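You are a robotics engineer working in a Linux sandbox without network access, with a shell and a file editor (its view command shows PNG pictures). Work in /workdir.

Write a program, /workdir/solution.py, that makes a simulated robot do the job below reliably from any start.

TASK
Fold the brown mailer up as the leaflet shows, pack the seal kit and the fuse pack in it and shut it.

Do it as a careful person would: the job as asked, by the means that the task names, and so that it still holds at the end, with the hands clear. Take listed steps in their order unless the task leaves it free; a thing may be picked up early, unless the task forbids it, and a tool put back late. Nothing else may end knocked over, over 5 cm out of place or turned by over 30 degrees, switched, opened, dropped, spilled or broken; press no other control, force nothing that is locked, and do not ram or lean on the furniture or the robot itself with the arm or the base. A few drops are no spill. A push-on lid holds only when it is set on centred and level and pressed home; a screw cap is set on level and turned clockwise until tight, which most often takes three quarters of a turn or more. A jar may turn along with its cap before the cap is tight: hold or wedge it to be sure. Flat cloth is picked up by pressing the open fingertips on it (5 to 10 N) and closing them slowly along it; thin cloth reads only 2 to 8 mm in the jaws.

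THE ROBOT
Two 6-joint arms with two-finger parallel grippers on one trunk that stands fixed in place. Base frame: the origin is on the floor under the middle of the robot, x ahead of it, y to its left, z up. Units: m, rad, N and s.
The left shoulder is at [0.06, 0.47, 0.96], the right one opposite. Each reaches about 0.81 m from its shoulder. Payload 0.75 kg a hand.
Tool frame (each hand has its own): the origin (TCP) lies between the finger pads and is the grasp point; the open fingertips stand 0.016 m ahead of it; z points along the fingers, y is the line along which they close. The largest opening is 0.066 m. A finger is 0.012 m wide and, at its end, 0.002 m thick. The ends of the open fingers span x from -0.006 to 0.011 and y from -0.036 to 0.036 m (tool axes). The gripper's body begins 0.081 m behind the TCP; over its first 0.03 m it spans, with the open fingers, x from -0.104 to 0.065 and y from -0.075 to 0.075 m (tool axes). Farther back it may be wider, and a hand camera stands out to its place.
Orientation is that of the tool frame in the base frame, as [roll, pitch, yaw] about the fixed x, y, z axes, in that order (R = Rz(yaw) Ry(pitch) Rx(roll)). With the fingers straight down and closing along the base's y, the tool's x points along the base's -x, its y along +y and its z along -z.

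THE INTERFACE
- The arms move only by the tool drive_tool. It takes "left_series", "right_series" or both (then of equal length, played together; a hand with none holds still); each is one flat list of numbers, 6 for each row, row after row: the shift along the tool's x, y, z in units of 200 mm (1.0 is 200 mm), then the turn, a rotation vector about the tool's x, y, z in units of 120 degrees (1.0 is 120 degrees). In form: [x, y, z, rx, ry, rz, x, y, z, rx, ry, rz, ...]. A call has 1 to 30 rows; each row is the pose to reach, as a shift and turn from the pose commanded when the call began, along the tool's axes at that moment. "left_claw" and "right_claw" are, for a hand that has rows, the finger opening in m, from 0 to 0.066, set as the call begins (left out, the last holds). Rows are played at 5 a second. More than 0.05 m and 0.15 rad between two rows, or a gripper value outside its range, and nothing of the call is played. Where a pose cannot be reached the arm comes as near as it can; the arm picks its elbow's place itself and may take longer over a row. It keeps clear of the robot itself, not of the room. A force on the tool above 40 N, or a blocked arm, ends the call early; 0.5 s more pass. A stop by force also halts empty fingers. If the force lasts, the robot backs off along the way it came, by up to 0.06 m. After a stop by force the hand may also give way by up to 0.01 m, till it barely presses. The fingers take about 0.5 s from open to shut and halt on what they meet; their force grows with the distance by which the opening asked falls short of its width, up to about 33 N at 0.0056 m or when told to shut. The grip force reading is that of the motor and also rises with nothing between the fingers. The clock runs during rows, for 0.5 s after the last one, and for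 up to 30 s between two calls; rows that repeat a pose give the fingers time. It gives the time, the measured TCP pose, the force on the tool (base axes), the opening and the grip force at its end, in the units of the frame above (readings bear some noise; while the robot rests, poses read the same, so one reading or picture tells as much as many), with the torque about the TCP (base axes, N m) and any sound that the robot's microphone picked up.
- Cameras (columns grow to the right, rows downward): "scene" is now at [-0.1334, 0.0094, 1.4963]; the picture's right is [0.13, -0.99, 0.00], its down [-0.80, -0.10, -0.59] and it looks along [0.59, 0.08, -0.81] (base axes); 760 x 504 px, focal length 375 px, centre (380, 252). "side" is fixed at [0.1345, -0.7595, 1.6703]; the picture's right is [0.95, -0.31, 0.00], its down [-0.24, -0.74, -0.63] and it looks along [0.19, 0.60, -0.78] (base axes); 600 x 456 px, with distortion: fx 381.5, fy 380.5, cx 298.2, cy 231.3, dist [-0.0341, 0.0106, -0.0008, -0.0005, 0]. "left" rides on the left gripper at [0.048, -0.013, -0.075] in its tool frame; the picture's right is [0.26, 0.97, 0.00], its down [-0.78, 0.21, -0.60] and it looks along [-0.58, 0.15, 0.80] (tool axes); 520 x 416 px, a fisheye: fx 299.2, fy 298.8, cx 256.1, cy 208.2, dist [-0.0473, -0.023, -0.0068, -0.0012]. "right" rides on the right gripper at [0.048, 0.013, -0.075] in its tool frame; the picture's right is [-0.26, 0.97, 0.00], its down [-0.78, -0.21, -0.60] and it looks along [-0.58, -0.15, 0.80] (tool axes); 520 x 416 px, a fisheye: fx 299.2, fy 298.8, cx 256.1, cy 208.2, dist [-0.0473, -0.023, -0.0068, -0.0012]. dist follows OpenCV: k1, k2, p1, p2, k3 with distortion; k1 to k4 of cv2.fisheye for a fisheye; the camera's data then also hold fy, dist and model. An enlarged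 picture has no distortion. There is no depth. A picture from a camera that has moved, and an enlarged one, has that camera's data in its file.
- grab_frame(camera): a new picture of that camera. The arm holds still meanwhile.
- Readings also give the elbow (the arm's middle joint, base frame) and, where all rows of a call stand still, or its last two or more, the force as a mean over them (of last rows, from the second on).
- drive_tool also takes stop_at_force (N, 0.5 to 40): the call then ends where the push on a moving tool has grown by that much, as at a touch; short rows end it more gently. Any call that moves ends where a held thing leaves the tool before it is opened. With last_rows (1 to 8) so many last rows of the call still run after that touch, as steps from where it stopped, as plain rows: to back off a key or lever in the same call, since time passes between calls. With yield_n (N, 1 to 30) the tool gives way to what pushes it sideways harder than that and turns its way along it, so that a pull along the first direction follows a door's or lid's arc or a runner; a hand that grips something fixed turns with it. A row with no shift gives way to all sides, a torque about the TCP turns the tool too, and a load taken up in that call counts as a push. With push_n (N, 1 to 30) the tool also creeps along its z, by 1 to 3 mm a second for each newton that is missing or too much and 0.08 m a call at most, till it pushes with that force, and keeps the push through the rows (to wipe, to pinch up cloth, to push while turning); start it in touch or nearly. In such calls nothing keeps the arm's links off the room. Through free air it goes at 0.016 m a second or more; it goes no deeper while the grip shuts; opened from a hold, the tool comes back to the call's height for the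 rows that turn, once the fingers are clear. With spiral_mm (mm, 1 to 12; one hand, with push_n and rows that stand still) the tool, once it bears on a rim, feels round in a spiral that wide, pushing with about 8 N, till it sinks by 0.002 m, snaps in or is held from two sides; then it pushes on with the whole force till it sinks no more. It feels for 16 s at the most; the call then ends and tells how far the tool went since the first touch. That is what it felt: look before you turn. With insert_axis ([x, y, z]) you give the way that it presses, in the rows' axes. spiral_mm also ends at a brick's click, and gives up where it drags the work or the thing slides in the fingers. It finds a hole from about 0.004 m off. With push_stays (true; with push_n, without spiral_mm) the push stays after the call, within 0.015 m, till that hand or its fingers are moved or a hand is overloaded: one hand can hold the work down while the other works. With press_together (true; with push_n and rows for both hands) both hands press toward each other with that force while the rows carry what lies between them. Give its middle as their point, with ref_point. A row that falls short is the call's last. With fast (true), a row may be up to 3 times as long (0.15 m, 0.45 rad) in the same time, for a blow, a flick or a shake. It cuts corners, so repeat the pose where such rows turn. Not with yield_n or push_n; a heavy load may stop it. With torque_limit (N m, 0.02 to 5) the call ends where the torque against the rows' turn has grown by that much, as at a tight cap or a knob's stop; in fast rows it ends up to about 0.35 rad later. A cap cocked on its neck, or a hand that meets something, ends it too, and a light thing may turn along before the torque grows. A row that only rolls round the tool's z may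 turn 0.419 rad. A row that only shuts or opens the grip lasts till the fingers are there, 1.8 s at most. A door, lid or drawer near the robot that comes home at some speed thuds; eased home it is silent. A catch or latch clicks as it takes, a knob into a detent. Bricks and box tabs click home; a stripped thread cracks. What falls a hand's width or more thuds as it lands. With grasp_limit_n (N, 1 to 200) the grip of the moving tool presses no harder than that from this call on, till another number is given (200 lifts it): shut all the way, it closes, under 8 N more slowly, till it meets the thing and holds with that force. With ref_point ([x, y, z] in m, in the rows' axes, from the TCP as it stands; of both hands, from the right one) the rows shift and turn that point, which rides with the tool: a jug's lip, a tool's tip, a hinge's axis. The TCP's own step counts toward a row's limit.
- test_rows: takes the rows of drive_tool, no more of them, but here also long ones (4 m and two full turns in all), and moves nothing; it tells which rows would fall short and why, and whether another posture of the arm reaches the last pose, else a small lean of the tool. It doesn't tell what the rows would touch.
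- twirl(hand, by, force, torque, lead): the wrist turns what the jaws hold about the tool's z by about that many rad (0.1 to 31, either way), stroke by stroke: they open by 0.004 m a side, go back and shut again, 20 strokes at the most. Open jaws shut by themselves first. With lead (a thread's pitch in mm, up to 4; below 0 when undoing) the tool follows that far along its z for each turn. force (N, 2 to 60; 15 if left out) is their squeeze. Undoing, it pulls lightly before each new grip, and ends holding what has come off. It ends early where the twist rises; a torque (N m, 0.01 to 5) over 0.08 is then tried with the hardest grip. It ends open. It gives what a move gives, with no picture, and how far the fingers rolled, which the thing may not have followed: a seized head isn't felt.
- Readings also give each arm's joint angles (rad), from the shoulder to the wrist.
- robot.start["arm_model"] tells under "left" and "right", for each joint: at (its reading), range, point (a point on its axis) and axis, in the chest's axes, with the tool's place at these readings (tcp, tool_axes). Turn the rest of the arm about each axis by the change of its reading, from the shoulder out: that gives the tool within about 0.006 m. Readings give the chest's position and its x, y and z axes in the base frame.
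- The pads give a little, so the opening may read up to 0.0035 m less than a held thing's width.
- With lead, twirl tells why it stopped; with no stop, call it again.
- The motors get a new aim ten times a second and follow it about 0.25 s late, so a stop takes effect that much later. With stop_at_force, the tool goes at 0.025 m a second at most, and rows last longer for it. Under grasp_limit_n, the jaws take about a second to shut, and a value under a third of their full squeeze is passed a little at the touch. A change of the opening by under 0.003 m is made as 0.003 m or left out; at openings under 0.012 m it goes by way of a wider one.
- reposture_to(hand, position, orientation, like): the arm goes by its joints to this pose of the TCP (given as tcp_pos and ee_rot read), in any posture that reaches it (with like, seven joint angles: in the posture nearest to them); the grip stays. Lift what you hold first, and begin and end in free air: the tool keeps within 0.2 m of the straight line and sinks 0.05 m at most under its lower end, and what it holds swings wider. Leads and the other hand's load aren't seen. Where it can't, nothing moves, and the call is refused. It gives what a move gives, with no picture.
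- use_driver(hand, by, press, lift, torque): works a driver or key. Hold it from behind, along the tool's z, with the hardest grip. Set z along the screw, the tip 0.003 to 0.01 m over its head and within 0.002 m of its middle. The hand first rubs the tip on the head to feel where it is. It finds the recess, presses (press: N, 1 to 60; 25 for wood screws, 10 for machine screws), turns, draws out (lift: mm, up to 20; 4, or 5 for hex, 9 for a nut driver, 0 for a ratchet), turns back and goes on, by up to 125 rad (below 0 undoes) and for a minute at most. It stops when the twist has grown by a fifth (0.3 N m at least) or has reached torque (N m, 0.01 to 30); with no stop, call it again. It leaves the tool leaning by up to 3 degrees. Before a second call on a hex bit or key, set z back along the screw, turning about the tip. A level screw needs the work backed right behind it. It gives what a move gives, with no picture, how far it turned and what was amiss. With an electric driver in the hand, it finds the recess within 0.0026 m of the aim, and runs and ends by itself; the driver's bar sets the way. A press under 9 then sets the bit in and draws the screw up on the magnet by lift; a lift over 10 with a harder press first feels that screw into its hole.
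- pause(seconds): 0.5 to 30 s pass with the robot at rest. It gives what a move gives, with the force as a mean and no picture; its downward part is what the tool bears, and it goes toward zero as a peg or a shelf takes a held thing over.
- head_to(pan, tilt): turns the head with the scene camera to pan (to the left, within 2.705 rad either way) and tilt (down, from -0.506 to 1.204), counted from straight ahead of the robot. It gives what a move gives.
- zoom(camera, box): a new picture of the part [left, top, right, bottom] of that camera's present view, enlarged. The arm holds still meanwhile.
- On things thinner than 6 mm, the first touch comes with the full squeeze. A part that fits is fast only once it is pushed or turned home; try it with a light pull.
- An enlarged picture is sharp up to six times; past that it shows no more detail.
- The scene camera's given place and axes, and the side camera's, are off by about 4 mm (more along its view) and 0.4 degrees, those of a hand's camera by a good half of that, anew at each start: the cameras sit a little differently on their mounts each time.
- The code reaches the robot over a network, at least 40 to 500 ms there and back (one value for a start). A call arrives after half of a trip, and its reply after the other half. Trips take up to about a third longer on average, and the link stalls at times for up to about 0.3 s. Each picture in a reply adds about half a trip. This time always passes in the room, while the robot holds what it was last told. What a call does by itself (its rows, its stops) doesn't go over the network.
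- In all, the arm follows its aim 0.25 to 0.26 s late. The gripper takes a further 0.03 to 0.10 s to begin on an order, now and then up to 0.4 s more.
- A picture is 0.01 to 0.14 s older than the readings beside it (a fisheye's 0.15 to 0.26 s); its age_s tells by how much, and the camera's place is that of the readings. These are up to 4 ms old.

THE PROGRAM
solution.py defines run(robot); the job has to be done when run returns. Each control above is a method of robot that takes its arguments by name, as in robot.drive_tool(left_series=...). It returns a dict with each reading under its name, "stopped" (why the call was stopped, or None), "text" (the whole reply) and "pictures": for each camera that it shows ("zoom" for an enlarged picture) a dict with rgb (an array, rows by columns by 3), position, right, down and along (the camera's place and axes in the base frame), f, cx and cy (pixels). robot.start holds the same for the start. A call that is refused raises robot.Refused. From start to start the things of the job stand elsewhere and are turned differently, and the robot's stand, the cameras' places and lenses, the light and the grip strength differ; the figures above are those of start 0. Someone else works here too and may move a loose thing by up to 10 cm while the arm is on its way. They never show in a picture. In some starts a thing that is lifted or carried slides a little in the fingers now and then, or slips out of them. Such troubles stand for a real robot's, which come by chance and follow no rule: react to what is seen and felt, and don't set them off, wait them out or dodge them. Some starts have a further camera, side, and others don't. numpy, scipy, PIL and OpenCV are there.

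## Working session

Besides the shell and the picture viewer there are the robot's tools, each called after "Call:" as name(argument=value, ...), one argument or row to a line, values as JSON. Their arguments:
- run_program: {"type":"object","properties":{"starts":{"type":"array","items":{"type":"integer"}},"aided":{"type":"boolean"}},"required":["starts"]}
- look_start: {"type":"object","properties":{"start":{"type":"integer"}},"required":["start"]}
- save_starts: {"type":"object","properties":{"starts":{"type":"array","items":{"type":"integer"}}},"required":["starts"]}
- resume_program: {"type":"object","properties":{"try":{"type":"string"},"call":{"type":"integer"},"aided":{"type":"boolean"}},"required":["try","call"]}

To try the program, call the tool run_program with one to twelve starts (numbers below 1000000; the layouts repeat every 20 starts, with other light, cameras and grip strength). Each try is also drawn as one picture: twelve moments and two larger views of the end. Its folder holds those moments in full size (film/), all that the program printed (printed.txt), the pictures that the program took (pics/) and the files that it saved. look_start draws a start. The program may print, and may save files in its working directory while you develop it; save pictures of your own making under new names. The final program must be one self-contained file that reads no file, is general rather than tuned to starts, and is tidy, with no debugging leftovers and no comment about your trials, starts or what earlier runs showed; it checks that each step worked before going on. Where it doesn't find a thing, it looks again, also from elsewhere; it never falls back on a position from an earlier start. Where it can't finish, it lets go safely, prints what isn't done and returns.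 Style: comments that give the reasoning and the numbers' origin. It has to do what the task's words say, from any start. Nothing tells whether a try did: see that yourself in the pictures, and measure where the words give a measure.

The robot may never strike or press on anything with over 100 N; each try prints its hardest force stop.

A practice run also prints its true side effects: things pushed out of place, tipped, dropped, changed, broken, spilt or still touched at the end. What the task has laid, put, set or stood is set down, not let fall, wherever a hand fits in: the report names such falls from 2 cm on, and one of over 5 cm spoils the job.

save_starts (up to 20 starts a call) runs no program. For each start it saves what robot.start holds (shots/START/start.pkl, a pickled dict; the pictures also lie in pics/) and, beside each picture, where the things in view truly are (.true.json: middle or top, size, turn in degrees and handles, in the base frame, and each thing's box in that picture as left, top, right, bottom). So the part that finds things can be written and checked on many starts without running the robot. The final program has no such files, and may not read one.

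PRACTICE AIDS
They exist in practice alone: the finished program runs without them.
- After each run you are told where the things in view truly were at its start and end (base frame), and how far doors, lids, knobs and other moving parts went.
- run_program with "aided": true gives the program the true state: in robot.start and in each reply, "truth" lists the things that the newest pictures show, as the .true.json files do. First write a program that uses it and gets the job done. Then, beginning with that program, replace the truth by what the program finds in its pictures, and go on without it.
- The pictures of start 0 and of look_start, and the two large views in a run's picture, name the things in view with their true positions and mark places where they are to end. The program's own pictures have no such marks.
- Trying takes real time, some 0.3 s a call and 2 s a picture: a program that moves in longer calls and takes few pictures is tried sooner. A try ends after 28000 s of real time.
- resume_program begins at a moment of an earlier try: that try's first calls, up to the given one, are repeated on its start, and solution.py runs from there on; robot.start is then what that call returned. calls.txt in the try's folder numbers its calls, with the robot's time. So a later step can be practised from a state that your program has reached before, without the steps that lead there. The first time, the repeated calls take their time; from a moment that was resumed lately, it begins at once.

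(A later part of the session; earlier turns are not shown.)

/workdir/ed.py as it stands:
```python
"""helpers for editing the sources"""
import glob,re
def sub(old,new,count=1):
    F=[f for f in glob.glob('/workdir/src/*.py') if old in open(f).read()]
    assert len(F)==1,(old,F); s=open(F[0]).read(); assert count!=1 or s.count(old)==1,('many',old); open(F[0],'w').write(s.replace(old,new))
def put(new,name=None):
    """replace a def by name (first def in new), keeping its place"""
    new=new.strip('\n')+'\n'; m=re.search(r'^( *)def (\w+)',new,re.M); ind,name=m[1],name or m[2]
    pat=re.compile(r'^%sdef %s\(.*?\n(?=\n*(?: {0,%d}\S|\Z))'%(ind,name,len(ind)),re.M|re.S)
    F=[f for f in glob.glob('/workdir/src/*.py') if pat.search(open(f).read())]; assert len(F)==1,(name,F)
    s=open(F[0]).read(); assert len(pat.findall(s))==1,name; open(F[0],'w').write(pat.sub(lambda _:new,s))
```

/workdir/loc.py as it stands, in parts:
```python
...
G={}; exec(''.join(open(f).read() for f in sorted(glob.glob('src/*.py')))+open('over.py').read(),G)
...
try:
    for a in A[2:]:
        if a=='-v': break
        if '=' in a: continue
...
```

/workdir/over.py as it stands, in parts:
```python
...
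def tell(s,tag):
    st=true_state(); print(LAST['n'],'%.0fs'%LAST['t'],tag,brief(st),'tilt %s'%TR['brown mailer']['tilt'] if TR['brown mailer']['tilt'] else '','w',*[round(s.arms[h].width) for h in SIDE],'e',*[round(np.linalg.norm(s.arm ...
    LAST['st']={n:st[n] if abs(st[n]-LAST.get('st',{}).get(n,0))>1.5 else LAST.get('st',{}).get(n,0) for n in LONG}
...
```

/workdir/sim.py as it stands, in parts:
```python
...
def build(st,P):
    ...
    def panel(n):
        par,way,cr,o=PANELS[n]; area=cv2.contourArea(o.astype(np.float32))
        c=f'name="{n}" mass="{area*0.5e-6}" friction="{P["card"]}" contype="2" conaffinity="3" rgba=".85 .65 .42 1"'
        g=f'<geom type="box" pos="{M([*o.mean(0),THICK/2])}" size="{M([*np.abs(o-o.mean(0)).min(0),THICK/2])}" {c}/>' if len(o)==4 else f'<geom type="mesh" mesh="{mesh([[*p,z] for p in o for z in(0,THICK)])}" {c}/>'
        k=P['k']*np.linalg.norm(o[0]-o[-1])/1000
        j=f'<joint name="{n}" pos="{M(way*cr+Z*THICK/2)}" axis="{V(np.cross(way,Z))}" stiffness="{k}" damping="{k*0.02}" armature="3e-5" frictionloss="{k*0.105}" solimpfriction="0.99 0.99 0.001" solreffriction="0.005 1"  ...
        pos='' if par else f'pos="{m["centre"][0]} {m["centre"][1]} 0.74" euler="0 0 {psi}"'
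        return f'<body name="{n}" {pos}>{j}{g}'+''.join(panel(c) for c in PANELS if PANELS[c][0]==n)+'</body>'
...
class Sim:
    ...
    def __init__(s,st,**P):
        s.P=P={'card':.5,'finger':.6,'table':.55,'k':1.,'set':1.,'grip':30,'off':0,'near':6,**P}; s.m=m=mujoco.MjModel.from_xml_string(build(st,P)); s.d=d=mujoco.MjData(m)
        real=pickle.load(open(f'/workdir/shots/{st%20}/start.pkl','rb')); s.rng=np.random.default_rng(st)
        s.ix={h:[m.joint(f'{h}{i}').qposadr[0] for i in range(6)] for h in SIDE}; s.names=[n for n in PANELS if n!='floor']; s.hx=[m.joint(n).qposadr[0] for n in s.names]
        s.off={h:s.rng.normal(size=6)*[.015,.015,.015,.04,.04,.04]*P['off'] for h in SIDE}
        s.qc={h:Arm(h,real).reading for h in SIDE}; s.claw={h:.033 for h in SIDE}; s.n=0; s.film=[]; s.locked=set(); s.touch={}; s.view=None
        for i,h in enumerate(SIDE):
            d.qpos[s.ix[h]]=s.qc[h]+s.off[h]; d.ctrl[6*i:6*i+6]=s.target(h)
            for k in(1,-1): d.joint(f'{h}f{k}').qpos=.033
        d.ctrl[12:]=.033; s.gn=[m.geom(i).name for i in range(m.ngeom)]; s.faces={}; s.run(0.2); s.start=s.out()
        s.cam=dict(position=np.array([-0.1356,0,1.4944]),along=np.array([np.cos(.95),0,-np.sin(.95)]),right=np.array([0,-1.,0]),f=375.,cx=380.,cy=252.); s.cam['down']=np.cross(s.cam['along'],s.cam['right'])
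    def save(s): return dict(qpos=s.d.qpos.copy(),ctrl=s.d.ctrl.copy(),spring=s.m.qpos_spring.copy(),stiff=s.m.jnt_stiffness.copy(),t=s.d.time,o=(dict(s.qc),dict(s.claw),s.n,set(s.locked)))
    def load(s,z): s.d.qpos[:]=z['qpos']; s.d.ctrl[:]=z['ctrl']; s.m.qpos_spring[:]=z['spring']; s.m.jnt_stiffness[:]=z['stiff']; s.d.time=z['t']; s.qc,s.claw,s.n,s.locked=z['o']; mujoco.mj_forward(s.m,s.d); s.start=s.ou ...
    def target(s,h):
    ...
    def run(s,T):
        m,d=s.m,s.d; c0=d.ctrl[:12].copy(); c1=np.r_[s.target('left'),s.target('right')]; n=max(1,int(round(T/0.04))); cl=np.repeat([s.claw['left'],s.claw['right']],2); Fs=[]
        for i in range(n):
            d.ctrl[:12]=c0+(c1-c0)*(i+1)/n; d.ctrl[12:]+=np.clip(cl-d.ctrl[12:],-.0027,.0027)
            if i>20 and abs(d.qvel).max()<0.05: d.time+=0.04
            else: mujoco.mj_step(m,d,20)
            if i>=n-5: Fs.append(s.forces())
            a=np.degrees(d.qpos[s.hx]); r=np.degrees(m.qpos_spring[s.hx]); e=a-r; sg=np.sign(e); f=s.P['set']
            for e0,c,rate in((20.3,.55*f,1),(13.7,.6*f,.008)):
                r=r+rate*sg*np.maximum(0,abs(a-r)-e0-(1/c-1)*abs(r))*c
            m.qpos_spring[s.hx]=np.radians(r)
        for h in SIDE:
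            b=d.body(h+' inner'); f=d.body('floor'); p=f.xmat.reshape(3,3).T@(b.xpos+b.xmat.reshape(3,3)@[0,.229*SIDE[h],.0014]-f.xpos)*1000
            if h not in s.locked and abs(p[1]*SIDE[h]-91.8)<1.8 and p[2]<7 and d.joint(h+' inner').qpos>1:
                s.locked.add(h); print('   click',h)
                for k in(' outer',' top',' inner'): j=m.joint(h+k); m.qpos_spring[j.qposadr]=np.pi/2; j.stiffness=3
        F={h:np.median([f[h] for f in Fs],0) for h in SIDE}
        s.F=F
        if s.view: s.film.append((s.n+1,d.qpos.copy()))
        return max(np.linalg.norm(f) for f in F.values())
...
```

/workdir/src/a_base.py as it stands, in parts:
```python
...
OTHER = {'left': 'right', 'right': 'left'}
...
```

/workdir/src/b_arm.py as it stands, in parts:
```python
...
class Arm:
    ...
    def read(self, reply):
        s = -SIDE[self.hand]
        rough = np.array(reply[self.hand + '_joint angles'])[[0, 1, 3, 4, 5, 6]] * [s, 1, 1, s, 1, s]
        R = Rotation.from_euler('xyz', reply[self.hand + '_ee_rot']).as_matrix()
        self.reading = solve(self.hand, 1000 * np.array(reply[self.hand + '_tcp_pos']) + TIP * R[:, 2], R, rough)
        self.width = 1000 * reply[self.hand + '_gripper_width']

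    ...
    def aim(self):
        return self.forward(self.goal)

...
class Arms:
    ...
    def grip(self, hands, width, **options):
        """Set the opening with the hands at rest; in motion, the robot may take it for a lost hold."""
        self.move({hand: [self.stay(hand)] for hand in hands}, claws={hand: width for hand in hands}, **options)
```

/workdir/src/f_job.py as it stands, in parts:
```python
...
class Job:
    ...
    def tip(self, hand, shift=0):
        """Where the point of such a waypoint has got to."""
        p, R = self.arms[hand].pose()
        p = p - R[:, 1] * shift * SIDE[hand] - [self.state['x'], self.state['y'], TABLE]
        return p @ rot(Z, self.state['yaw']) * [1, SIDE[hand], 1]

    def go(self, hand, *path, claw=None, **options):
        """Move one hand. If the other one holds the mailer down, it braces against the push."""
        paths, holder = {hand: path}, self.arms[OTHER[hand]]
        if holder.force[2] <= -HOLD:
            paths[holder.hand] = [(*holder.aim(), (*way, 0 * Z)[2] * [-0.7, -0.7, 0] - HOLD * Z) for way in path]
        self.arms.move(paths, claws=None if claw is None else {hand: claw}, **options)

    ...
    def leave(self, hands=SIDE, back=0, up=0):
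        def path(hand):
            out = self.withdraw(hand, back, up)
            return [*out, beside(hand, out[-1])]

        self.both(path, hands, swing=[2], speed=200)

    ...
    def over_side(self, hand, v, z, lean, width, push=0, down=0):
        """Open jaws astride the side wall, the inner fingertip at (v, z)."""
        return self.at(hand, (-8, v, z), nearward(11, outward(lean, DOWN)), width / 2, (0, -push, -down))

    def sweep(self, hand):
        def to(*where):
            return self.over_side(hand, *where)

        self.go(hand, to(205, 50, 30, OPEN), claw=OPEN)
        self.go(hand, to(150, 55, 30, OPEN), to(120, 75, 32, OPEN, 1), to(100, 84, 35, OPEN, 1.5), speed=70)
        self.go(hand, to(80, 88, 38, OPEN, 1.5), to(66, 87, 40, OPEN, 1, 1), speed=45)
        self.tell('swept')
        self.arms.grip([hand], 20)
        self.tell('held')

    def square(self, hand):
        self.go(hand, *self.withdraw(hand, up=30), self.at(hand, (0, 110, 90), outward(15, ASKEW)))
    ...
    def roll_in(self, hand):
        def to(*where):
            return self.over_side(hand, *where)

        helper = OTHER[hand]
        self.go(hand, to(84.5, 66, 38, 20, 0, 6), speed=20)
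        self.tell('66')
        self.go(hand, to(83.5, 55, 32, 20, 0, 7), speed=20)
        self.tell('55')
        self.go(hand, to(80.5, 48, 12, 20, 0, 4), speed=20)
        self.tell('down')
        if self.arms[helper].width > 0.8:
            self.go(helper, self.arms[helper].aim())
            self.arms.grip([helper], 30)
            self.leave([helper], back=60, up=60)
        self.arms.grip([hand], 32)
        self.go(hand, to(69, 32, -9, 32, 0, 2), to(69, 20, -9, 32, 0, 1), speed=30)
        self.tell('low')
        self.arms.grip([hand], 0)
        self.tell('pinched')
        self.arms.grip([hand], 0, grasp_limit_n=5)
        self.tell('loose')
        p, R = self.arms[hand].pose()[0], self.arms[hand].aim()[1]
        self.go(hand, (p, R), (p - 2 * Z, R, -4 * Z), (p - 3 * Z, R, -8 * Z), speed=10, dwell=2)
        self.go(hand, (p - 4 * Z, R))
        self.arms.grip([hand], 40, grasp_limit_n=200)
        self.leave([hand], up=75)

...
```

View /workdir/tmp/a.png

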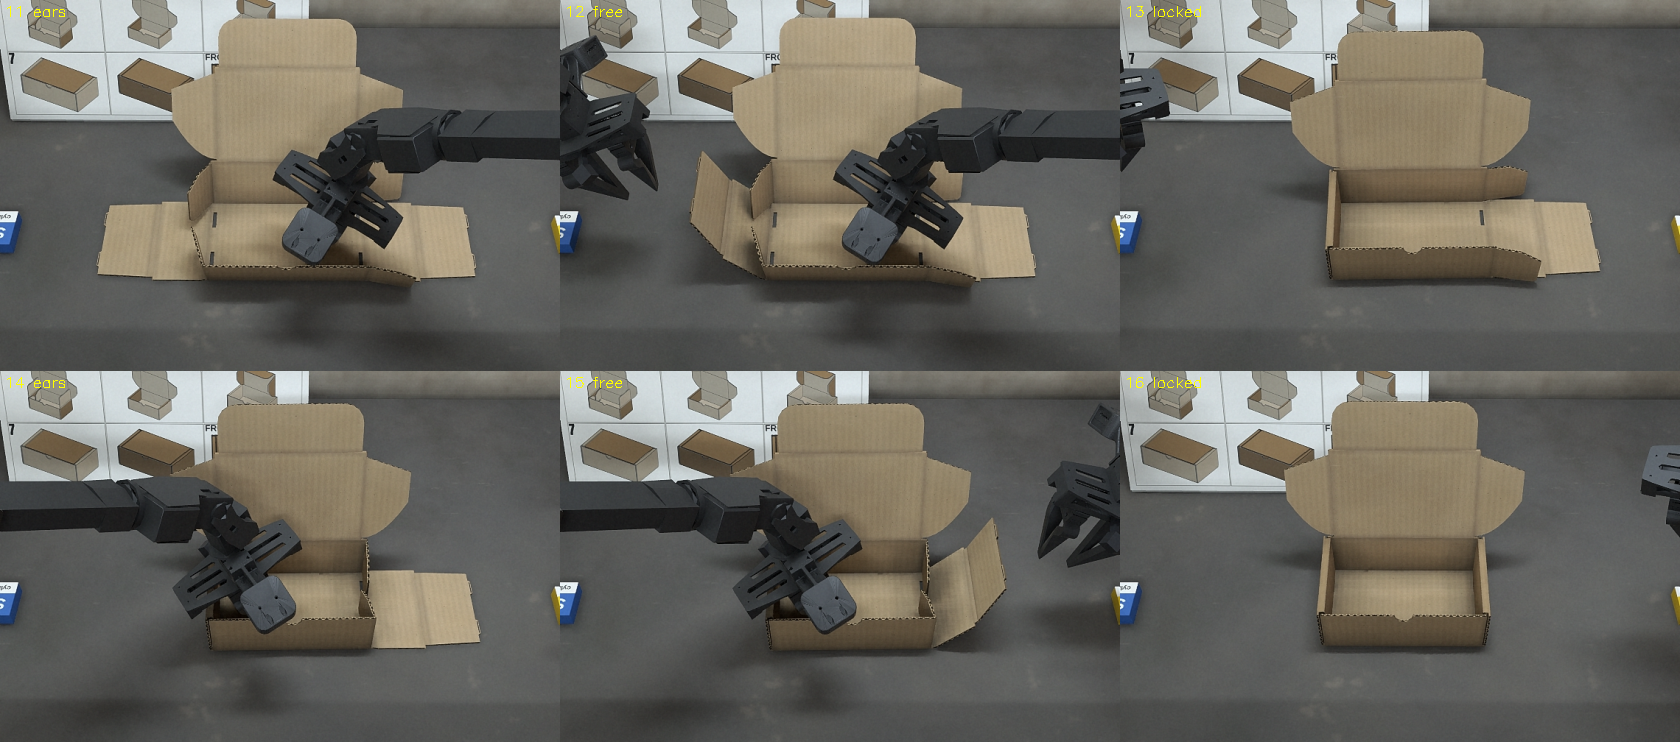

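```bash
cd /workdir && ls tmp/snap_* && cp -r src bak/src_066 && python - <<'E'
import re
s=open('sim.py').read()
s=s.replace("k=P['k']*np.linalg.norm(o[0]-o[-1])/1000","k=P['k']*np.linalg.norm(o[0]-o[-1])/1000*(P['kt'] if n[-3:]=='top' else P['ki'] if n[-3:]=='ner' else 1)")
s=s.replace('{110 if n[-3:] in ("top","ner") else 175}','175').replace("'finger':.6,","'finger':.9,'kt':1.2,'ki':.9,")
s=s.replace("s.m.jnt_stiffness[:]=z['stiff']","s.m.jnt_stiffness[:]=np.where(z['stiff']==3,3,s.m.jnt_stiffness)")
open('sim.py','w').write(s)
s=open('loc.py').read()
s=s.replace("try:\n    for a in A[2:]:","for h in j.arms.arm: j.arms[h].shift=G['np'].array([0,-P.get('dv',0)*G['SIDE'][h],-P.get('dz',0)*0])\nG['DZ']=P.get('dz',0)\nos0=j.over_side; j.over_side=lambda h,v,z,*a:os0(h,v,z+P.get('dz',0),*a)\ntry:\n    for a in A[2:]:")
open('loc.py','w').write(s)
E
for p in "kt=1.2 ki=0.9" "kt=1.4 ki=0.7"; do python loc.py 6 raise_wall:front fold_side:left fold_side:right $p | grep -E "pried|free|swept|held| 66 [0-9]+ -?[0-9]+ -?[0-9.]+ \||55 |down|low|pinched|locked|click|Err|Fail" | cut -c1-150; done
```

```text
tmp/snap_0_slide.pkl
tmp/snap_10_raise_back.pkl
tmp/snap_10_slide.pkl
tmp/snap_11_slide.pkl
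tmp/snap_12_raise_back.pkl
tmp/snap_12_slide.pkl
tmp/snap_13_slide.pkl
tmp/snap_14_raise_back.pkl
tmp/snap_14_slide.pkl
tmp/snap_15_slide.pkl
tmp/snap_16_raise_back.pkl
tmp/snap_16_slide.pkl
tmp/snap_17_raise_back.pkl
tmp/snap_17_slide.pkl
tmp/snap_18_slide.pkl
tmp/snap_19_slide.pkl
tmp/snap_1_raise_back.pkl
tmp/snap_1_slide.pkl
tmp/snap_2_raise_back.pkl
tmp/snap_2_slide.pkl
tmp/snap_3_raise_back.pkl
tmp/snap_3_slide.pkl
tmp/snap_4_raise_back.pkl
tmp/snap_4_slide.pkl
tmp/snap_5_raise_back.pkl
tmp/snap_5_slide.pkl
tmp/snap_6_again.pkl
tmp/snap_6_b.pkl
tmp/snap_6_box.pkl
tmp/snap_6_clear_away:fuse-pack.pkl
tmp/snap_6_clear_away:seal-kit.pkl
tmp/snap_6_f.pkl
tmp/snap_6_fold_ears.pkl
tmp/snap_6_fold_side:left.pkl
tmp/snap_6_fold_side:right.pkl
tmp/snap_6_fold_tuck.pkl
tmp/snap_6_fold_wings.pkl
tmp/snap_6_hold1.pkl
tmp/snap_6_hold_front.pkl
tmp/snap_6_lift_side.pkl
tmp/snap_6_pack:fuse-pack.pkl
tmp/snap_6_pack:left.pkl
tmp/snap_6_pack:right.pkl
tmp/snap_6_pack:seal-kit.pkl
tmp/snap_6_press_lid.pkl
tmp/snap_6_raise_back.pkl
tmp/snap_6_raise_front.pkl
tmp/snap_6_raise_wall:back.pkl
tmp/snap_6_raise_wall:front.pkl
tmp/snap_6_roll_in.pkl
tmp/snap_6_seat_ears.pkl
tmp/snap_6_shut.pkl
tmp/snap_6_side2.pkl
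tmp/snap_6_slide.pkl
tmp/snap_6_slide_blank.pkl
tmp/snap_6_square.pkl
tmp/snap_6_sweep.pkl
tmp/snap_6_tow.pkl
tmp/snap_6_tuck_in.pkl
tmp/snap_7_raise_back.pkl
tmp/snap_7_slide.pkl
tmp/snap_8_slide.pkl
tmp/snap_9_raise_back.pkl
tmp/snap_9_slide.pkl
18 230s pried 409 -0 -0.3 | lfe=68 lbe=62 lt=4 li=16  w 66 0 e 0 2
22 242s free 409 -0 -0.3 | front=75 back=70 lfe=71 lbe=66 lo=38 lt=10 li=20  w 40 0 e 0 2
25 249s swept 409 -0 -0.3 | lfe=89 lbe=89 lo=89 lt=27 li=40  w 66 0 e 2 2
26 250s held 409 -0 -0.3 | lfe=92 lbe=93 lt=35 li=53  w 21 0 e 1 2
37 270s 66 410 -2 -0.3 | lo=86 lt=53 li=56  w 20 3 e 3 3
38 271s 55 410 -2 -0.3 | lt=79 li=63  w 21 3 e 3 3
39 272s down 410 -2 -0.3 | li=71  w 20 3 e 3 3
44 281s low 410 -1 0.0 | back=83 lo=88 lt=76 li=82 rbe=-7  w 32 30 e 2 0
   click left
45 282s pinched 411 -9 0.3 | lo=90 lt=90 li=91  w 9 30 e 1 0
50 291s locked 411 -11 0.3 |   w 40 30 e 0 0
67 346s pried 412 -10 0.3 | rfe=82 rbe=83 rt=4 ri=16  w 0 66 e 2 0
71 358s free 412 -10 0.3 | rfe=85 rbe=87 ro=38 rt=10 ri=20  w 0 40 e 2 0
74 365s swept 412 -10 0.3 | rfe=90 rbe=90 ro=90 rt=26 ri=38  w 0 66 e 2 1
75 366s held 412 -10 0.3 | rfe=94 rbe=94 rt=36 ri=49  w 0 21 e 2 1
78 373s 66 412 -10 0.3 | rfe=89 rbe=89 ro=88 rt=52 ri=56  w 0 21 e 0 3
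79 374s 55 412 -9 0.3 | rt=80 ri=63  w 0 21 e 0 3
80 376s down 412 -9 0.3 | rt=78 ri=71  w 0 20 e 0 4
82 379s low 412 -9 0.3 | rt=75 ri=82  w 0 32 e 0 1
   click right
83 380s pinched 414 -1 -0.3 | ro=90 rt=90 ri=91  w 0 9 e 0 1
88 388s locked 414 0 -0.3 |   w 0 40 e 1 0
18 230s pried 409 -0 -0.3 | lfe=68 lbe=62 lt=4 li=20  w 66 0 e 0 2
22 242s free 409 -0 -0.3 | front=75 back=70 lfe=71 lbe=66 lo=36 lt=6 li=27  w 40 0 e 0 2
25 249s swept 409 -0 -0.3 | lfe=89 lbe=89 lo=89 lt=17 li=50  w 66 0 e 1 2
26 250s held 409 -0 -0.3 | lfe=91 lbe=92 lt=23 li=70  w 21 0 e 1 2
37 270s 66 410 -2 -0.3 | lo=86 lt=38 li=78  w 20 3 e 3 3
38 271s 55 410 -2 -0.3 | lt=53 li=93  w 20 3 e 2 3
39 272s down 410 -2 -0.3 | lt=50 li=100  w 20 3 e 2 3
44 281s low 410 -1 0.0 | back=83 lo=88 li=108 rbe=-7  w 32 30 e 1 0
45 282s pinched 411 -9 0.6 | lo=90 lt=54 li=126  w 9 30 e 2 0
50 291s locked 412 249 26.5 | front=82 lid=-32 lo=87 lt=40 li=106 ro=2 tilt 23 w 41 30 e 1 0
Failed: a pose is out of the right arm's reach(1, array([0.57, 1.31, 0.38, 0.95, 1.38, 0.34]))
```

```bash
cd /workdir && python - <<'E'
from ed import *
put('''
    def sweep(self, hand):
        def to(*where):
            return self.over_side(hand, *where)

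        self.go(hand, to(205, 50, 35, 20), claw=20)
        self.go(hand, to(150, 55, 38, 20), to(120, 72, 38, 20, 1), to(103, 75, 38, 20, 2), speed=60)
        self.go(hand, to(95, 75, 38, 20, 6, 2), to(89, 72, 38, 20, 6, 7), speed=15)
        self.tell('swept')
        self.go(hand, to(88, 69, 38, 20, 2, 8), speed=15)
        self.tell('held')
''')
sub('''        self.go(hand, to(84.5, 66, 38, 20, 0, 6), speed=20)
        self.tell('66')
        self.go(hand, to(83.5, 55, 32, 20, 0, 7), speed=20)
        self.tell('55')
''','''        self.go(hand, to(85, 62, 38, 20, 1, 12), speed=15)
        self.tell('66')
        self.go(hand, to(85, 56, 32, 20, 0, 15), speed=15, dwell=12)
        self.tell('55')
''')
E
cat > tmp/ri.sh <<'E'
#!/bin/bash
cd /workdir
for p in "$@"; do (python loc.py 6 raise_wall:front fold_side:left fold_side:right $p > "tmp/o_$p.txt"; ) & [ $(jobs -r | wc -l) -ge 2 ] && wait -n; done; wait
for p in "$@"; do echo "== $p"; grep -E "swept|held|s 66|s 55|down|low|pinched|locked|Err|Fail|STOP" "tmp/o_$p.txt" | cut -c1-150; rm "tmp/o_$p.txt"; done
E
chmod +x tmp/ri.sh; tmp/ri.sh "kt=1.2 ki=0.9" "kt=1.4 ki=0.7" "kt=1.4 ki=0.7 dz=3" "kt=1.4 ki=0.7 dz=-3"
```

```text
== kt=1.2 ki=0.9
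25 249s swept 409 -0 -0.3 | lfe=100 lbe=99 lo=93 lt=36 li=32  w 20 0 e 2 2
26 250s held 409 -0 -0.3 | lt=44 li=38  w 20 0 e 3 2
37 270s 66 409 -1 0.0 | lt=82 li=58  w 21 3 e 4 2
38 274s 55 409 -0 0.0 | li=76  w 21 3 e 9 2
39 275s down 409 -0 0.0 | lt=78  w 20 3 e 6 3
44 284s low 410 -0 0.0 | back=83 lo=89 lt=75 li=82 rbe=-7  w 32 30 e 1 0
45 285s pinched 411 -10 0.3 | lt=90 li=91  w 9 30 e 1 0
50 294s locked 412 -11 0.3 |   w 40 30 e 0 0
74 368s swept 412 -11 0.3 | rfe=92 rbe=92 ro=91 rt=50 ri=30  w 0 20 e 3 1
75 369s held 412 -11 0.3 | rt=58 ri=34  w 0 20 e 3 1
78 376s 66 412 -11 0.3 | rfe=90 rbe=90 rt=88 ri=47  w 0 21 e 0 3
79 380s 55 411 -12 0.6 | ro=88 rt=80 ri=80 tilt 5 w 0 20 e 0 13
80 381s down 412 -13 1.8 | rt=76  w 0 21 e 0 8
82 384s low 412 -12 1.5 | ro=90  w 0 32 e 0 2
83 385s pinched 416 -2 -0.3 | rt=90 ri=91  w 0 9 e 0 1
88 394s locked 417 -0 -0.3 |   w 0 40 e 1 0
== kt=1.4 ki=0.7
25 249s swept 409 -0 -0.3 | lfe=100 lbe=99 lo=93 lt=27 li=47  w 20 0 e 2 2
26 250s held 409 -0 -0.3 | lfe=97 lt=38 li=54  w 20 0 e 3 2
37 270s 66 409 -1 0.0 | lt=54 li=91  w 21 3 e 5 2
38 274s 55 409 -0 -0.3 | li=103  w 21 3 e 9 3
39 275s down 409 -0 -0.6 | lt=52  w 20 3 e 6 3
44 284s low 410 -0 -0.6 | back=82 lo=89 lt=49 li=108 rbe=-7  w 32 30 e 2 0
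45 285s pinched 412 -10 0.3 | lo=90 lt=54 li=126  w 9 30 e 2 0
50 294s locked 414 250 26.5 | front=81 lid=-31 lo=87 lt=41 li=105 ro=2 tilt 22 w 41 30 e 1 0
Failed: a pose is out of the right arm's reach(1, array([0.57, 1.31, 0.38, 0.95, 1.38, 0.34]))
== kt=1.4 ki=0.7 dz=3
25 249s swept 409 -0 -0.3 | lfe=91 lbe=92 lo=90 lt=24 li=57  w 20 0 e 4 2
26 250s held 409 -0 -0.3 | lfe=89 lbe=89 lt=33 li=67  w 20 0 e 3 2
37 270s 66 409 -1 -0.6 | lt=51 li=90  w 21 3 e 6 2
38 274s 55 409 -1 -0.3 | lt=54 li=103  w 21 3 e 10 3
39 275s down 409 -0 -0.9 | back=89 lt=50  w 20 3 e 6 3
44 284s low 411 -0 -0.3 | back=83 lo=89 lt=48 li=107 rbe=-7  w 32 30 e 2 0
45 285s pinched 413 -9 0.3 | lo=90 lt=53 li=126  w 9 30 e 2 0
50 294s locked 341 250 23.3 | front=80 back=80 lid=-30 lo=84 lt=34 li=93 rfe=-6 ro=4 rt=5 ri=7 tilt 61 w 40 30 e 0 0
   STOP 51 row 17 {'left': array([34.,  8., 37.]), 'right': array([0., 0., 0.])}
STOP 51 force
  File "<string>", line 714, in hold_down
Failed: force
== kt=1.4 ki=0.7 dz=-3
25 249s swept 409 -0 -0.3 | lfe=110 lbe=105 lo=95 lt=31 li=29  w 20 0 e 3 2
26 250s held 409 -0 -0.3 | lt=41 li=32  w 20 0 e 5 2
37 270s 66 409 -1 -0.3 | lt=57 li=90  w 21 3 e 3 2
38 274s 55 409 -1 -0.3 | lt=59 li=100  w 21 3 e 8 3
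39 275s down 409 -1 -0.3 | back=89 lt=53 li=104  w 20 3 e 6 3
44 284s low 410 0 -0.3 | back=83 lo=90 lt=51 li=107 rbe=-7  w 32 30 e 2 0
45 285s pinched 412 -10 0.3 | lt=56 li=124  w 9 30 e 1 0
50 294s locked 412 249 24.9 | front=82 lo=87 lt=42 li=103 ro=2 tilt 22 w 41 30 e 1 0
   STOP 52 row 4 {'left': array([-8.,  3., 37.]), 'right': array([0., 0., 0.])}
STOP 52 force
  File "<string>", line 715, in hold_down
Failed: force
```

```bash
cd /workdir && for r in 057 058 059 060 061 062 063 064; do for D in runs/${r}_*; do echo "== $D"; sed -n '/^    try:/,/except Failed/p' $D/solution.py 2>/dev/null | tail -n +2 | head -n -1 | cut -c9-260; cat $D/log.txt | cut -c1-150; done; done 2>&1 | head -150; ls runs/064*
```

```text
== runs/057_start8
h='left'; to=lambda *w:j.over_side(h,*w)
def T(t): j.tell(t+' '+str(j.tip(h,j.arms[h].width/2).round(1)))
j.arms.grip([h],26); T('26')
j.go(h,to(74,54,-9,26),speed=40); T('up')
j.go(h,to(74,40,-9,26,0,4),speed=30); T('40')
j.go(h,to(74,22,-9,26,0,1),speed=30); T('22')
j.arms.grip([h],0); T('pinch')
j.go(h,to(74,25,-9,26,0,0),speed=30); T('lift')
j.arms.grip([h],0,grasp_limit_n=3); T('loose')
j.go(h,to(74,20,-9,26,0,4),speed=30); T('drag')
179 409s 26 [-9.8 68.1 28.8] 417 -7 1.2 | front=90 back=86 lid=-20 lfe=89 lbe=90 lo=90 lt=71 li=89 rfe=-9 rbe=-9  w 26 30 e 3 2
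180 411s up [-8.1 73.8 52.6] 417 1 0.6 | lo=88 lt=68 ro=3 tilt 5 w 26 30 e 1 2
181 412s 40 [-9.4 76.9 35.7] 417 1 0.9 | li=91 tilt 2 w 26 30 e 5 2
182 414s 22 [-6.7 75.4 23.1] 418 0 0.9 | lo=90 lt=69 li=93 ro=0  w 26 30 e 2 2
183 415s pinch [-6.1 84.4 22.6] 419 -7 1.2 | lt=67 li=113  w 10 30 e 3 2
184 416s lift [-6.7 83.2 28.6] 419 -7 1.5 | lt=65 li=115 tilt 2 w 9 30 e 3 2
185 418s loose [-6.7 82.8 29.1] 419 -7 1.5 | ro=2 tilt 2 w 10 30 e 3 2
186 419s drag [-6.8 82.7 21.8] 418 -8 1.5 |   w 11 30 e 2 2
== runs/058_start8
h='left'; to=lambda *w:j.over_side(h,*w)
def T(t): j.tell(t+' '+str(j.tip(h,j.arms[h].width/2).round(1)))
j.go(h,to(54,56,-9,50),speed=40); T('up')
j.arms.grip([h],24); T('24')
j.go(h,to(78,50,-9,24,0,2),speed=30); T('50')
j.go(h,to(78,40,-9,24,0,4),speed=30); T('40')
j.go(h,to(78,22,-9,24,0,1),speed=30); T('22')
j.arms.grip([h],0); T('pinch')
j.arms.grip([h],0,grasp_limit_n=3); T('loose')
j.go(h,to(76,19,-9,24,0,6),speed=30); T('drag')
j.arms.grip([h],0,grasp_limit_n=200); T('hard')
j.go(h,to(76,19,-9,24,0,18),speed=30); T('drag')
j.robot.zoom(camera='left',box=[130,60,390,300])
179 409s up [-9.2 54.3 53.7] 415 2 0.6 | front=90 back=86 lid=-21 lfe=89 lbe=89 lo=85 lt=62 li=72 rfe=-9 rbe=-9 ro=3 tilt 5 w 50 30 e 3 2
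180 411s 24 [-9.6 67.7 57. ] 416 -9 0.5 | lo=88 lt=69 li=88 tilt 5 w 22 30 e 2 2
181 412s 50 [-8.8 79.7 47.2] 416 1 0.0 |  tilt 3 w 22 30 e 3 2
182 413s 40 [-10.3  81.3  36.6] 415 1 0.5 | li=92  w 22 30 e 5 2
183 415s 22 [-9.  80.3 21.1] 415 1 0.5 | lo=90 lt=71 li=95 ro=0  w 23 30 e 2 2
184 417s pinch [-7.2 87.2 21.4] 417 -4 0.6 | lt=67 li=112  w 10 30 e 3 2
185 419s loose [-7.6 86.9 21.3] 417 -4 0.9 |   w 11 30 e 3 2
186 420s drag [-7.6 86.2 15.5] 417 -4 1.2 |   w 12 30 e 6 2
187 421s hard [-6.4 86.1 16.1] 418 -5 0.6 |   w 10 30 e 6 2
188 423s drag [-6.3 86.  15.1] 418 -5 0.9 |   w 10 30 e 6 2
== runs/059_start8
h='left'; to=lambda *w:j.over_side(h,*w)
def T(t): j.tell(t+' '+str(j.tip(h,j.arms[h].width/2).round(1))+str([true_state()[k] for k in('front','back','left top','left inner')]))
j.arms.grip([h],32); T('32')
j.go(h,to(69,20,-9,32,0,1),speed=30); T('20')
j.arms.grip([h],0); T('pinch')
j.arms.grip([h],0,grasp_limit_n=3); T('loose')
j.sight.zoom(on_table(corners((-70,60,30),(70,120,70)),(419,-10,0)))
j.state=fixed_state(); A=outward(25,ALONG)
j.enter(lambda h:[j.at(h,(-45,-60,120),A),j.at(h,(-45,-60,50),A)],['right'],0); T('in')
j.go('right',j.at('right',(-57,-60,50),A),speed=20); T('57')
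j.go('right',j.at('right',(-63,-60,50),A),speed=20); T('63')
j.go('right',j.at('right',(-45,-60,50),A),speed=20); T('back')
j.go(h,to(69,18,-9,32,0,6),speed=30); T('drag')
179 409s 32 [-9.8 65.7 28.5][89.9, 86.5, 69.9, 83.6] 417 -5 0.5 | front=90 back=86 lid=-21 lfe=90 lbe=90 lo=90 lt=70 li=84 rfe=-9 rbe=-9  w 32 30 e 3 
180 410s 20 [-8.5 67.6 21.5][89.6, 86.3, 74.7, 84.8] 417 -5 0.6 | lo=89 lt=75  w 31 30 e 2 2
181 412s pinch [-7.2 80.8 20.7][89.4, 86.2, 68.4, 111.6] 419 -10 1.2 | lo=90 lt=68 li=112  w 10 30 e 2 2
182 414s loose [-7.5 80.8 20.7][89.4, 86.2, 68.4, 111.5] 419 -10 1.2 |   w 11 30 e 2 2
  > 184 right hand out of reach, approached as far as the arm can row 14 (row 14: the arm would meet the other arm; short by 0.004 m and 0.0 rad)
FAILED an arm fell short of its pose
185 418s failed 419 -10 1.2 |   w 11 0 e 2 94
== runs/060_start8
h='left'; to=lambda *w:j.over_side(h,*w)
def T(t): j.tell(t+' '+str(j.tip(h,j.arms[h].width/2).round(1))+str([true_state()[k] for k in('left outer','left top','left inner')]))
j.arms.grip([h],32); T('32')
j.go(h,to(69,20,-9,32,0,1),to(69,22,8,32,0,1),speed=30); T('20')
j.arms.grip([h],0); T('pinch')
j.go(h,to(80,20,0,10,0,3),speed=30); T('0')
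j.go(h,to(80,19,-9,10,0,3),speed=30); T('-9')
j.go(h,to(80,18,-16,10,0,3),speed=30); T('-16')
j.go(h,to(80,19,-9,10,0,3),speed=30); T('-9')
j.arms.grip([h],0,grasp_limit_n=10); T('loose')
j.go(h,to(80,17,-9,10,0,18),speed=30); T('drag')
179 409s 32 [-9.8 64.9 28.6][90.4, 69.2, 83.1] 417 -5 0.9 | front=90 back=86 lid=-20 lfe=90 lbe=90 lo=90 lt=69 li=83 rfe=-9 rbe=-9  w 32 30 e 3 2
180 411s 20 [-8.1 69.8 21.5][88.0, 70.0, 84.8] 418 1 -0.9 | lo=88 li=85  w 32 30 e 1 2
181 413s pinch [-7.6 82.2 19.5][90.0, 69.8, 110.2] 417 -11 -0.9 | back=85 lo=90 li=110 tilt 7 w 8 30 e 2 2
182 414s 0 [-8.  83.  18.8][90.0, 70.8, 109.3] 419 -8 0.5 | lt=71  w 8 30 e 2 2
183 415s -9 [-6.6 81.7 20.7][90.4, 71.8, 108.3] 420 -9 0.3 | li=108 tilt 1 w 10 30 e 3 2
184 417s -16 [-5.8 76.3 22.9][90.4, 72.8, 107.3] 421 -14 0.9 | lt=73 ro=2 tilt 2 w 14 30 e 6 2
185 418s -9 [-8.  77.  20.8][90.4, 67.4, 112.6] 420 -14 1.7 | lt=67 li=113 tilt 1 w 9 30 e 4 2
186 420s loose [-8.4 77.8 20.8][90.3, 67.5, 112.4] 420 -13 1.5 |  tilt 1 w 10 30 e 3 2
187 422s drag [-11.9  78.7   7.5][90.4, 68.5, 111.5] 418 -12 2.0 | ro=0  w 11 30 e 10 2
== runs/061_start8
h='left'; to=lambda *w:j.over_side(h,*w)
def T(t): j.tell(t+' '+str(j.tip(h,j.arms[h].width/2).round(1))+str([true_state()[k] for k in('left outer','left top','left inner')]))
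j.arms.grip([h],32); j.go(h,to(69,20,-9,32,0,1),speed=30); j.arms.grip([h],0); T('pinch')
j.arms.grip([h],50); T('open')
j.go(h,to(50,30,0,50),to(52,50,15,50),to(62,62,38,50),speed=40); T('up')
j.go(h,to(80,65,55,36),claw=36,speed=60); T('lean')
j.go(h,to(80,57,55,36,1,6),speed=30); T('6')
j.go(h,to(80,54,55,36,1,12),speed=30); T('12')
j.go(h,to(80,52,55,36,1,18),speed=30); T('18')
j.go(h,to(72,45,35,36,0,3),to(66,30,10,36,0,2),to(65,20,-9,36,0,1),speed=40); T('down')
j.arms.grip([h],0); T('pinch')
j.arms.grip([h],0,grasp_limit_n=4); T('loose')
j.go(h,to(65,18,-9,36,0,7),speed=30); T('drag')
181 412s pinch [-5.5 80.2 21.3][90.4, 68.1, 111.9] 420 -11 0.6 | front=90 back=86 lid=-21 lfe=90 lbe=90 lo=90 lt=68 li=112 rfe=-9 rbe=-9  w 10 30 e 3 
182 414s open [-4.6 59.2 18.5][88.3, 62.8, 95.0] 420 -11 0.5 | lo=88 lt=63 li=95  w 50 30 e 3 2
183 417s up [-6.4 63.7 62.8][73.3, 46.9, 70.7] 421 -7 -0.6 | lfe=88 lbe=87 lo=73 lt=47 li=71  w 50 30 e 2 2
STOP 184 stopped in row 4 (left hand): the held thing left the tool; the commanded pose is now the 
FAILED stopped in row 4 (left hand): the held thing left the tool; the commanded pose is now the measured one
185 419s failed 419 -10 -2.5 | lo=75 lt=42 li=77  w 35 30 e 0 0
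== runs/062_start8
h='left'; to=lambda *w:j.over_side(h,*w)
def T(t): j.tell(t+' '+str(j.tip(h,j.arms[h].width/2).round(1))+str([true_state()[k] for k in('left outer','left top','left inner')]))
j.arms.grip([h],32); j.go(h,to(69,20,-9,32,0,1),speed=30); j.arms.grip([h],0); T('pinch')
j.arms.grip([h],50); T('open')
j.go(h,to(50,30,0,50),to(52,50,15,50),to(62,62,38,50),speed=40); T('up')
j.go(h,to(80,65,55,36),claw=36,speed=60); T('lean')
j.go(h,to(80,57,55,36,1,6),speed=30); T('6')
j.go(h,to(80,54,55,36,1,12),speed=30); T('12')
j.go(h,to(80,52,55,36,1,18),speed=30); T('18')
j.go(h,to(72,45,35,36,0,3),to(66,30,10,36,0,2),to(65,20,-9,36,0,1),speed=40); T('down')
j.arms.grip([h],0); T('pinch')
j.arms.grip([h],0,grasp_limit_n=4); T('loose')
j.go(h,to(65,18,-9,36,0,7),speed=30); T('drag')
181 413s pinch [-7.2 80.8 20.7][90.4, 68.4, 111.6] 419 -10 1.2 | front=89 back=86 lid=-21 lfe=90 lbe=90 lo=90 lt=68 li=112 rfe=-9 rbe=-9  w 10 30 e 2 
182 415s open [-6.1 60.  17.9][88.3, 62.6, 95.4] 419 -10 0.9 | lo=88 lt=63 li=95  w 50 30 e 2 2
183 418s up [-7.3 63.4 62.4][73.8, 46.6, 71.5] 420 -7 -0.5 | lfe=88 lbe=87 lo=74 lt=47 li=72  w 50 30 e 2 2
STOP 184 stopped in row 4 (left hand): the held thing left the tool; the commanded pose is now the 
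185 421s lean [-6.2 80.2 65.8][74.1, 41.7, 77.2] 417 -10 -1.5 | lt=42 li=77  w 36 30 e 2 6
186 422s 6 [-5.6 77.5 64.8][75.5, 42.1, 77.0] 418 -11 -1.5 | lbe=91 lo=76  w 37 30 e 8 6
187 424s 12 [-5.6 74.6 63.7][78.6, 40.3, 79.9] 418 -11 -1.5 | lbe=96 lo=79 li=80  w 38 30 e 10 6
188 425s 18 [-5.6 73.4 62.5][80.4, 37.6, 84.7] 418 -11 -1.5 | back=88 lo=80 lt=38 li=85  w 38 30 e 12 6
STOP 189 stopped in row 3 (left hand): the held thing left the tool; the commanded pose is now the 
190 430s down [-7.3 63.1 27.7][88.1, 60.7, 95.1] 417 -10 -1.5 | lbe=89 lo=88 lt=61 li=95  w 35 30 e 8 6
191 431s pinch [-6.8 75.6 30.5][90.4, 66.2, 113.7] 424 -15 0.5 | lfe=90 lo=90 lt=66 li=114  w 9 30 e 9 6
192 432s loose [-6.5 75.5 29.5][90.4, 66.2, 113.7] 424 -15 0.5 |   w 10 30 e 8 6
193 434s drag [-6.7 75.2 24.8][90.3, 66.8, 113.1] 424 -15 0.5 |   w 11 30 e 5 6
== runs/063_start8
h='left'; to=lambda *w:j.over_side(h,*w)
def T(t): j.tell(t+' '+str(j.tip(h,j.arms[h].width/2).round(1))+str([true_state()[k] for k in('left outer','left top','left inner')]))
j.arms.grip([h],32); j.go(h,to(69,20,-9,32,0,1),speed=30); j.arms.grip([h],0); T('pinch')
j.state=fixed_state(); j.arms.grip([h],50); T('open')
j.go(h,to(50,30,0,50),to(52,50,15,50),to(62,62,38,50),speed=40); T('up')
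j.go(h,to(80,65,55,36),claw=36,speed=60); T('lean')
j.go(h,to(80,57,55,36,1,6),speed=30); T('6')
j.go(h,to(80,54,55,36,1,12),speed=30); T('12')
j.go(h,to(80,52,55,36,1,18),speed=30); T('18')
j.go(h,to(72,45,35,36,0,3),to(66,30,10,36,0,2),to(65,20,-9,36,0,1),speed=40); T('down')
j.arms.grip([h],0); T('pinch')
j.arms.grip([h],0,grasp_limit_n=4); T('loose')
j.go(h,to(65,18,-9,36,0,7),speed=30); T('drag')
181 412s pinch [-6.9 80.4 21.4][90.4, 67.3, 112.6] 419 -11 0.5 | front=90 back=86 lid=-20 lfe=90 lbe=90 lo=90 lt=67 li=113 rfe=-9 rbe=-9  w 10 30 e 2 
182 414s open [-9.  70.  18.5][88.3, 62.1, 95.6] 419 -10 0.9 | lo=88 lt=62 li=96  w 50 30 e 2 2
183 417s up [-9.2 62.5 60.5][79.8, 7.6, 113.5] 406 -12 -8.5 | back=84 lbe=88 lo=80 lt=8 li=114 tilt 31 w 54 30 e 3 2
184 418s lean [-8.7 75.5 70.9][81.6, -0.9, 123.0] 403 6 -15.5 | lo=82 lt=-1 li=123 tilt 52 w 52 30 e 1 2
calls.txt
film
film.png
log.pkl
log.txt
pics
printed.txt
shots.pkl
solution.py
```

```bash
cd /workdir && sed -i 's/and p\[2\]<7 and/and p[2]<5.1 and/' sim.py && python - <<'E'
from ed import *
put('''
    def sweep(self, hand):
        def to(*where):
            return self.over_side(hand, *where)

        self.go(hand, to(205, 50, 35, 30), claw=30)
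        self.go(hand, to(150, 55, 38, 30), to(120, 73, 38, 30, 1), to(103, 77, 38, 30, 2), speed=60)
        self.go(hand, to(93, 77, 36, 30, 3, 1), to(85, 74, 32, 30, 3, 3), to(81, 68, 28, 30, 1, 4), speed=20)
        self.tell('held')
''')
put('''
    def roll_in(self, hand, depth=48):
        def to(*where):
            return self.over_side(hand, *where)

        helper = OTHER[hand]
        self.go(hand, to(78, 58, 18, 30, 0, 4), to(72, depth, 0, 30, 0, 3), speed=25)
        self.tell('down')
        if self.arms[helper].width > 0.8:
            self.go(helper, self.arms[helper].aim())
            self.arms.grip([helper], 30)
            self.leave([helper], back=60, up=60)
        self.arms.grip([hand], 0)
        self.tell('pinched')
        v = self.tip(hand)[1]
        for lean in (-8, -16, -24):
            self.go(hand, to(v, depth, lean, 0, 0, 7), speed=10)
            self.tell('rolled')
        self.go(hand, to(v, depth, -10, 0, 0, 3), speed=10)
        self.arms.grip([hand], 40)
        self.tell('opened')
        self.leave([hand], up=50)
''')
E
sed -i 's/swept|held/rolled|opened|held/' tmp/ri.sh;  tmp/ri.sh "kt=1.2 ki=0.9" "kt=1.4 ki=0.7"
```

```text
== kt=1.2 ki=0.9
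25 249s held 409 -0 -0.3 | lfe=104 lbe=104 lo=94 lt=48 li=41  w 30 0 e 3 2
36 270s down 409 -1 -0.3 | lt=66 li=70  w 30 3 e 1 2
40 276s pinched 409 -7 -0.3 | front=83 back=82 lo=90 lt=69 li=112  w 9 30 e 2 0
41 278s rolled 409 -7 -0.3 | lt=72 li=109  w 9 30 e 1 0
42 279s rolled 410 -8 1.2 | lt=74 li=107  w 11 30 e 2 0
43 280s rolled 411 -10 2.3 | lt=90 li=91  w 13 30 e 3 0
45 283s opened 409 -8 0.9 |   w 40 30 e 2 0
46 286s locked 409 -8 0.9 | rbe=-7  w 40 30 e 0 0
70 360s held 409 -8 0.6 | rfe=92 rbe=92 ro=91 rt=60 ri=39  w 0 30 e 2 2
73 367s down 409 -8 0.6 | rfe=89 rbe=89 ro=87 rt=66 ri=69  w 0 30 e 0 1
74 369s pinched 409 -0 0.6 | ro=90 ri=114  w 0 9 e 0 1
75 370s rolled 409 -0 0.6 | rt=70 ri=111  w 0 9 e 0 1
76 371s rolled 410 1 -0.6 | rt=72 ri=108  w 0 11 e 0 2
77 372s rolled 411 2 -1.5 | rt=74 ri=107  w 0 13 e 0 2
79 375s opened 408 -5 0.9 | ro=85 rt=51 ri=86  w 0 40 e 0 2
80 378s locked 412 -27 3.5 | rfe=85 rbe=86 ro=46 rt=36 ri=65  w 0 40 e 0 0
== kt=1.4 ki=0.7
25 249s held 409 -0 -0.3 | lfe=104 lbe=102 lo=94 lt=40 li=56  w 30 0 e 3 2
36 270s down 409 -1 -0.3 | lo=85 lt=46 li=93  w 30 3 e 1 2
40 276s pinched 409 -8 0.0 | back=83 lo=90 lt=50 li=130  w 8 30 e 2 0
41 278s rolled 409 -8 0.3 | lt=52 li=128  w 9 30 e 2 0
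42 279s rolled 411 -10 1.8 | lt=48 li=131  w 10 30 e 3 0
43 280s rolled 416 -11 3.5 | lid=-27 li=134  w 11 30 e 4 0
45 283s opened 410 -4 0.0 | lo=85 lt=36 li=100  w 40 30 e 2 0
46 286s locked 406 15 1.5 | front=82 back=73 lid=-29 lfe=78 lbe=70 lo=44 lt=25 li=73 ri=4  w 40 30 e 0 0
68 352s held 406 15 1.5 | rfe=104 rbe=103 ro=94 rt=40 ri=55  w 0 30 e 2 3
79 373s down 409 16 -0.6 | lt=19 li=101 ro=86 rt=45 ri=92  w 3 30 e 2 1
83 380s pinched 405 25 1.2 | back=80 lo=27 lt=21 li=68 rfe=90 ro=90 rt=47 ri=132  w 30 8 e 0 2
84 381s rolled 405 26 0.6 | lbe=68 rt=52 ri=128  w 30 8 e 0 4
85 382s rolled 406 28 -0.3 | rt=50 ri=131  w 30 10 e 0 5
86 383s rolled 407 31 -1.5 | lid=-28  w 30 12 e 0 6
88 386s opened 405 21 1.5 | ro=86 rt=38 ri=100  w 30 40 e 0 2
89 389s locked 408 12 4.1 | front=78 back=76 lo=35 rfe=76 rbe=73 ro=45 rt=25 ri=72  w 30 40 e 0 0
```

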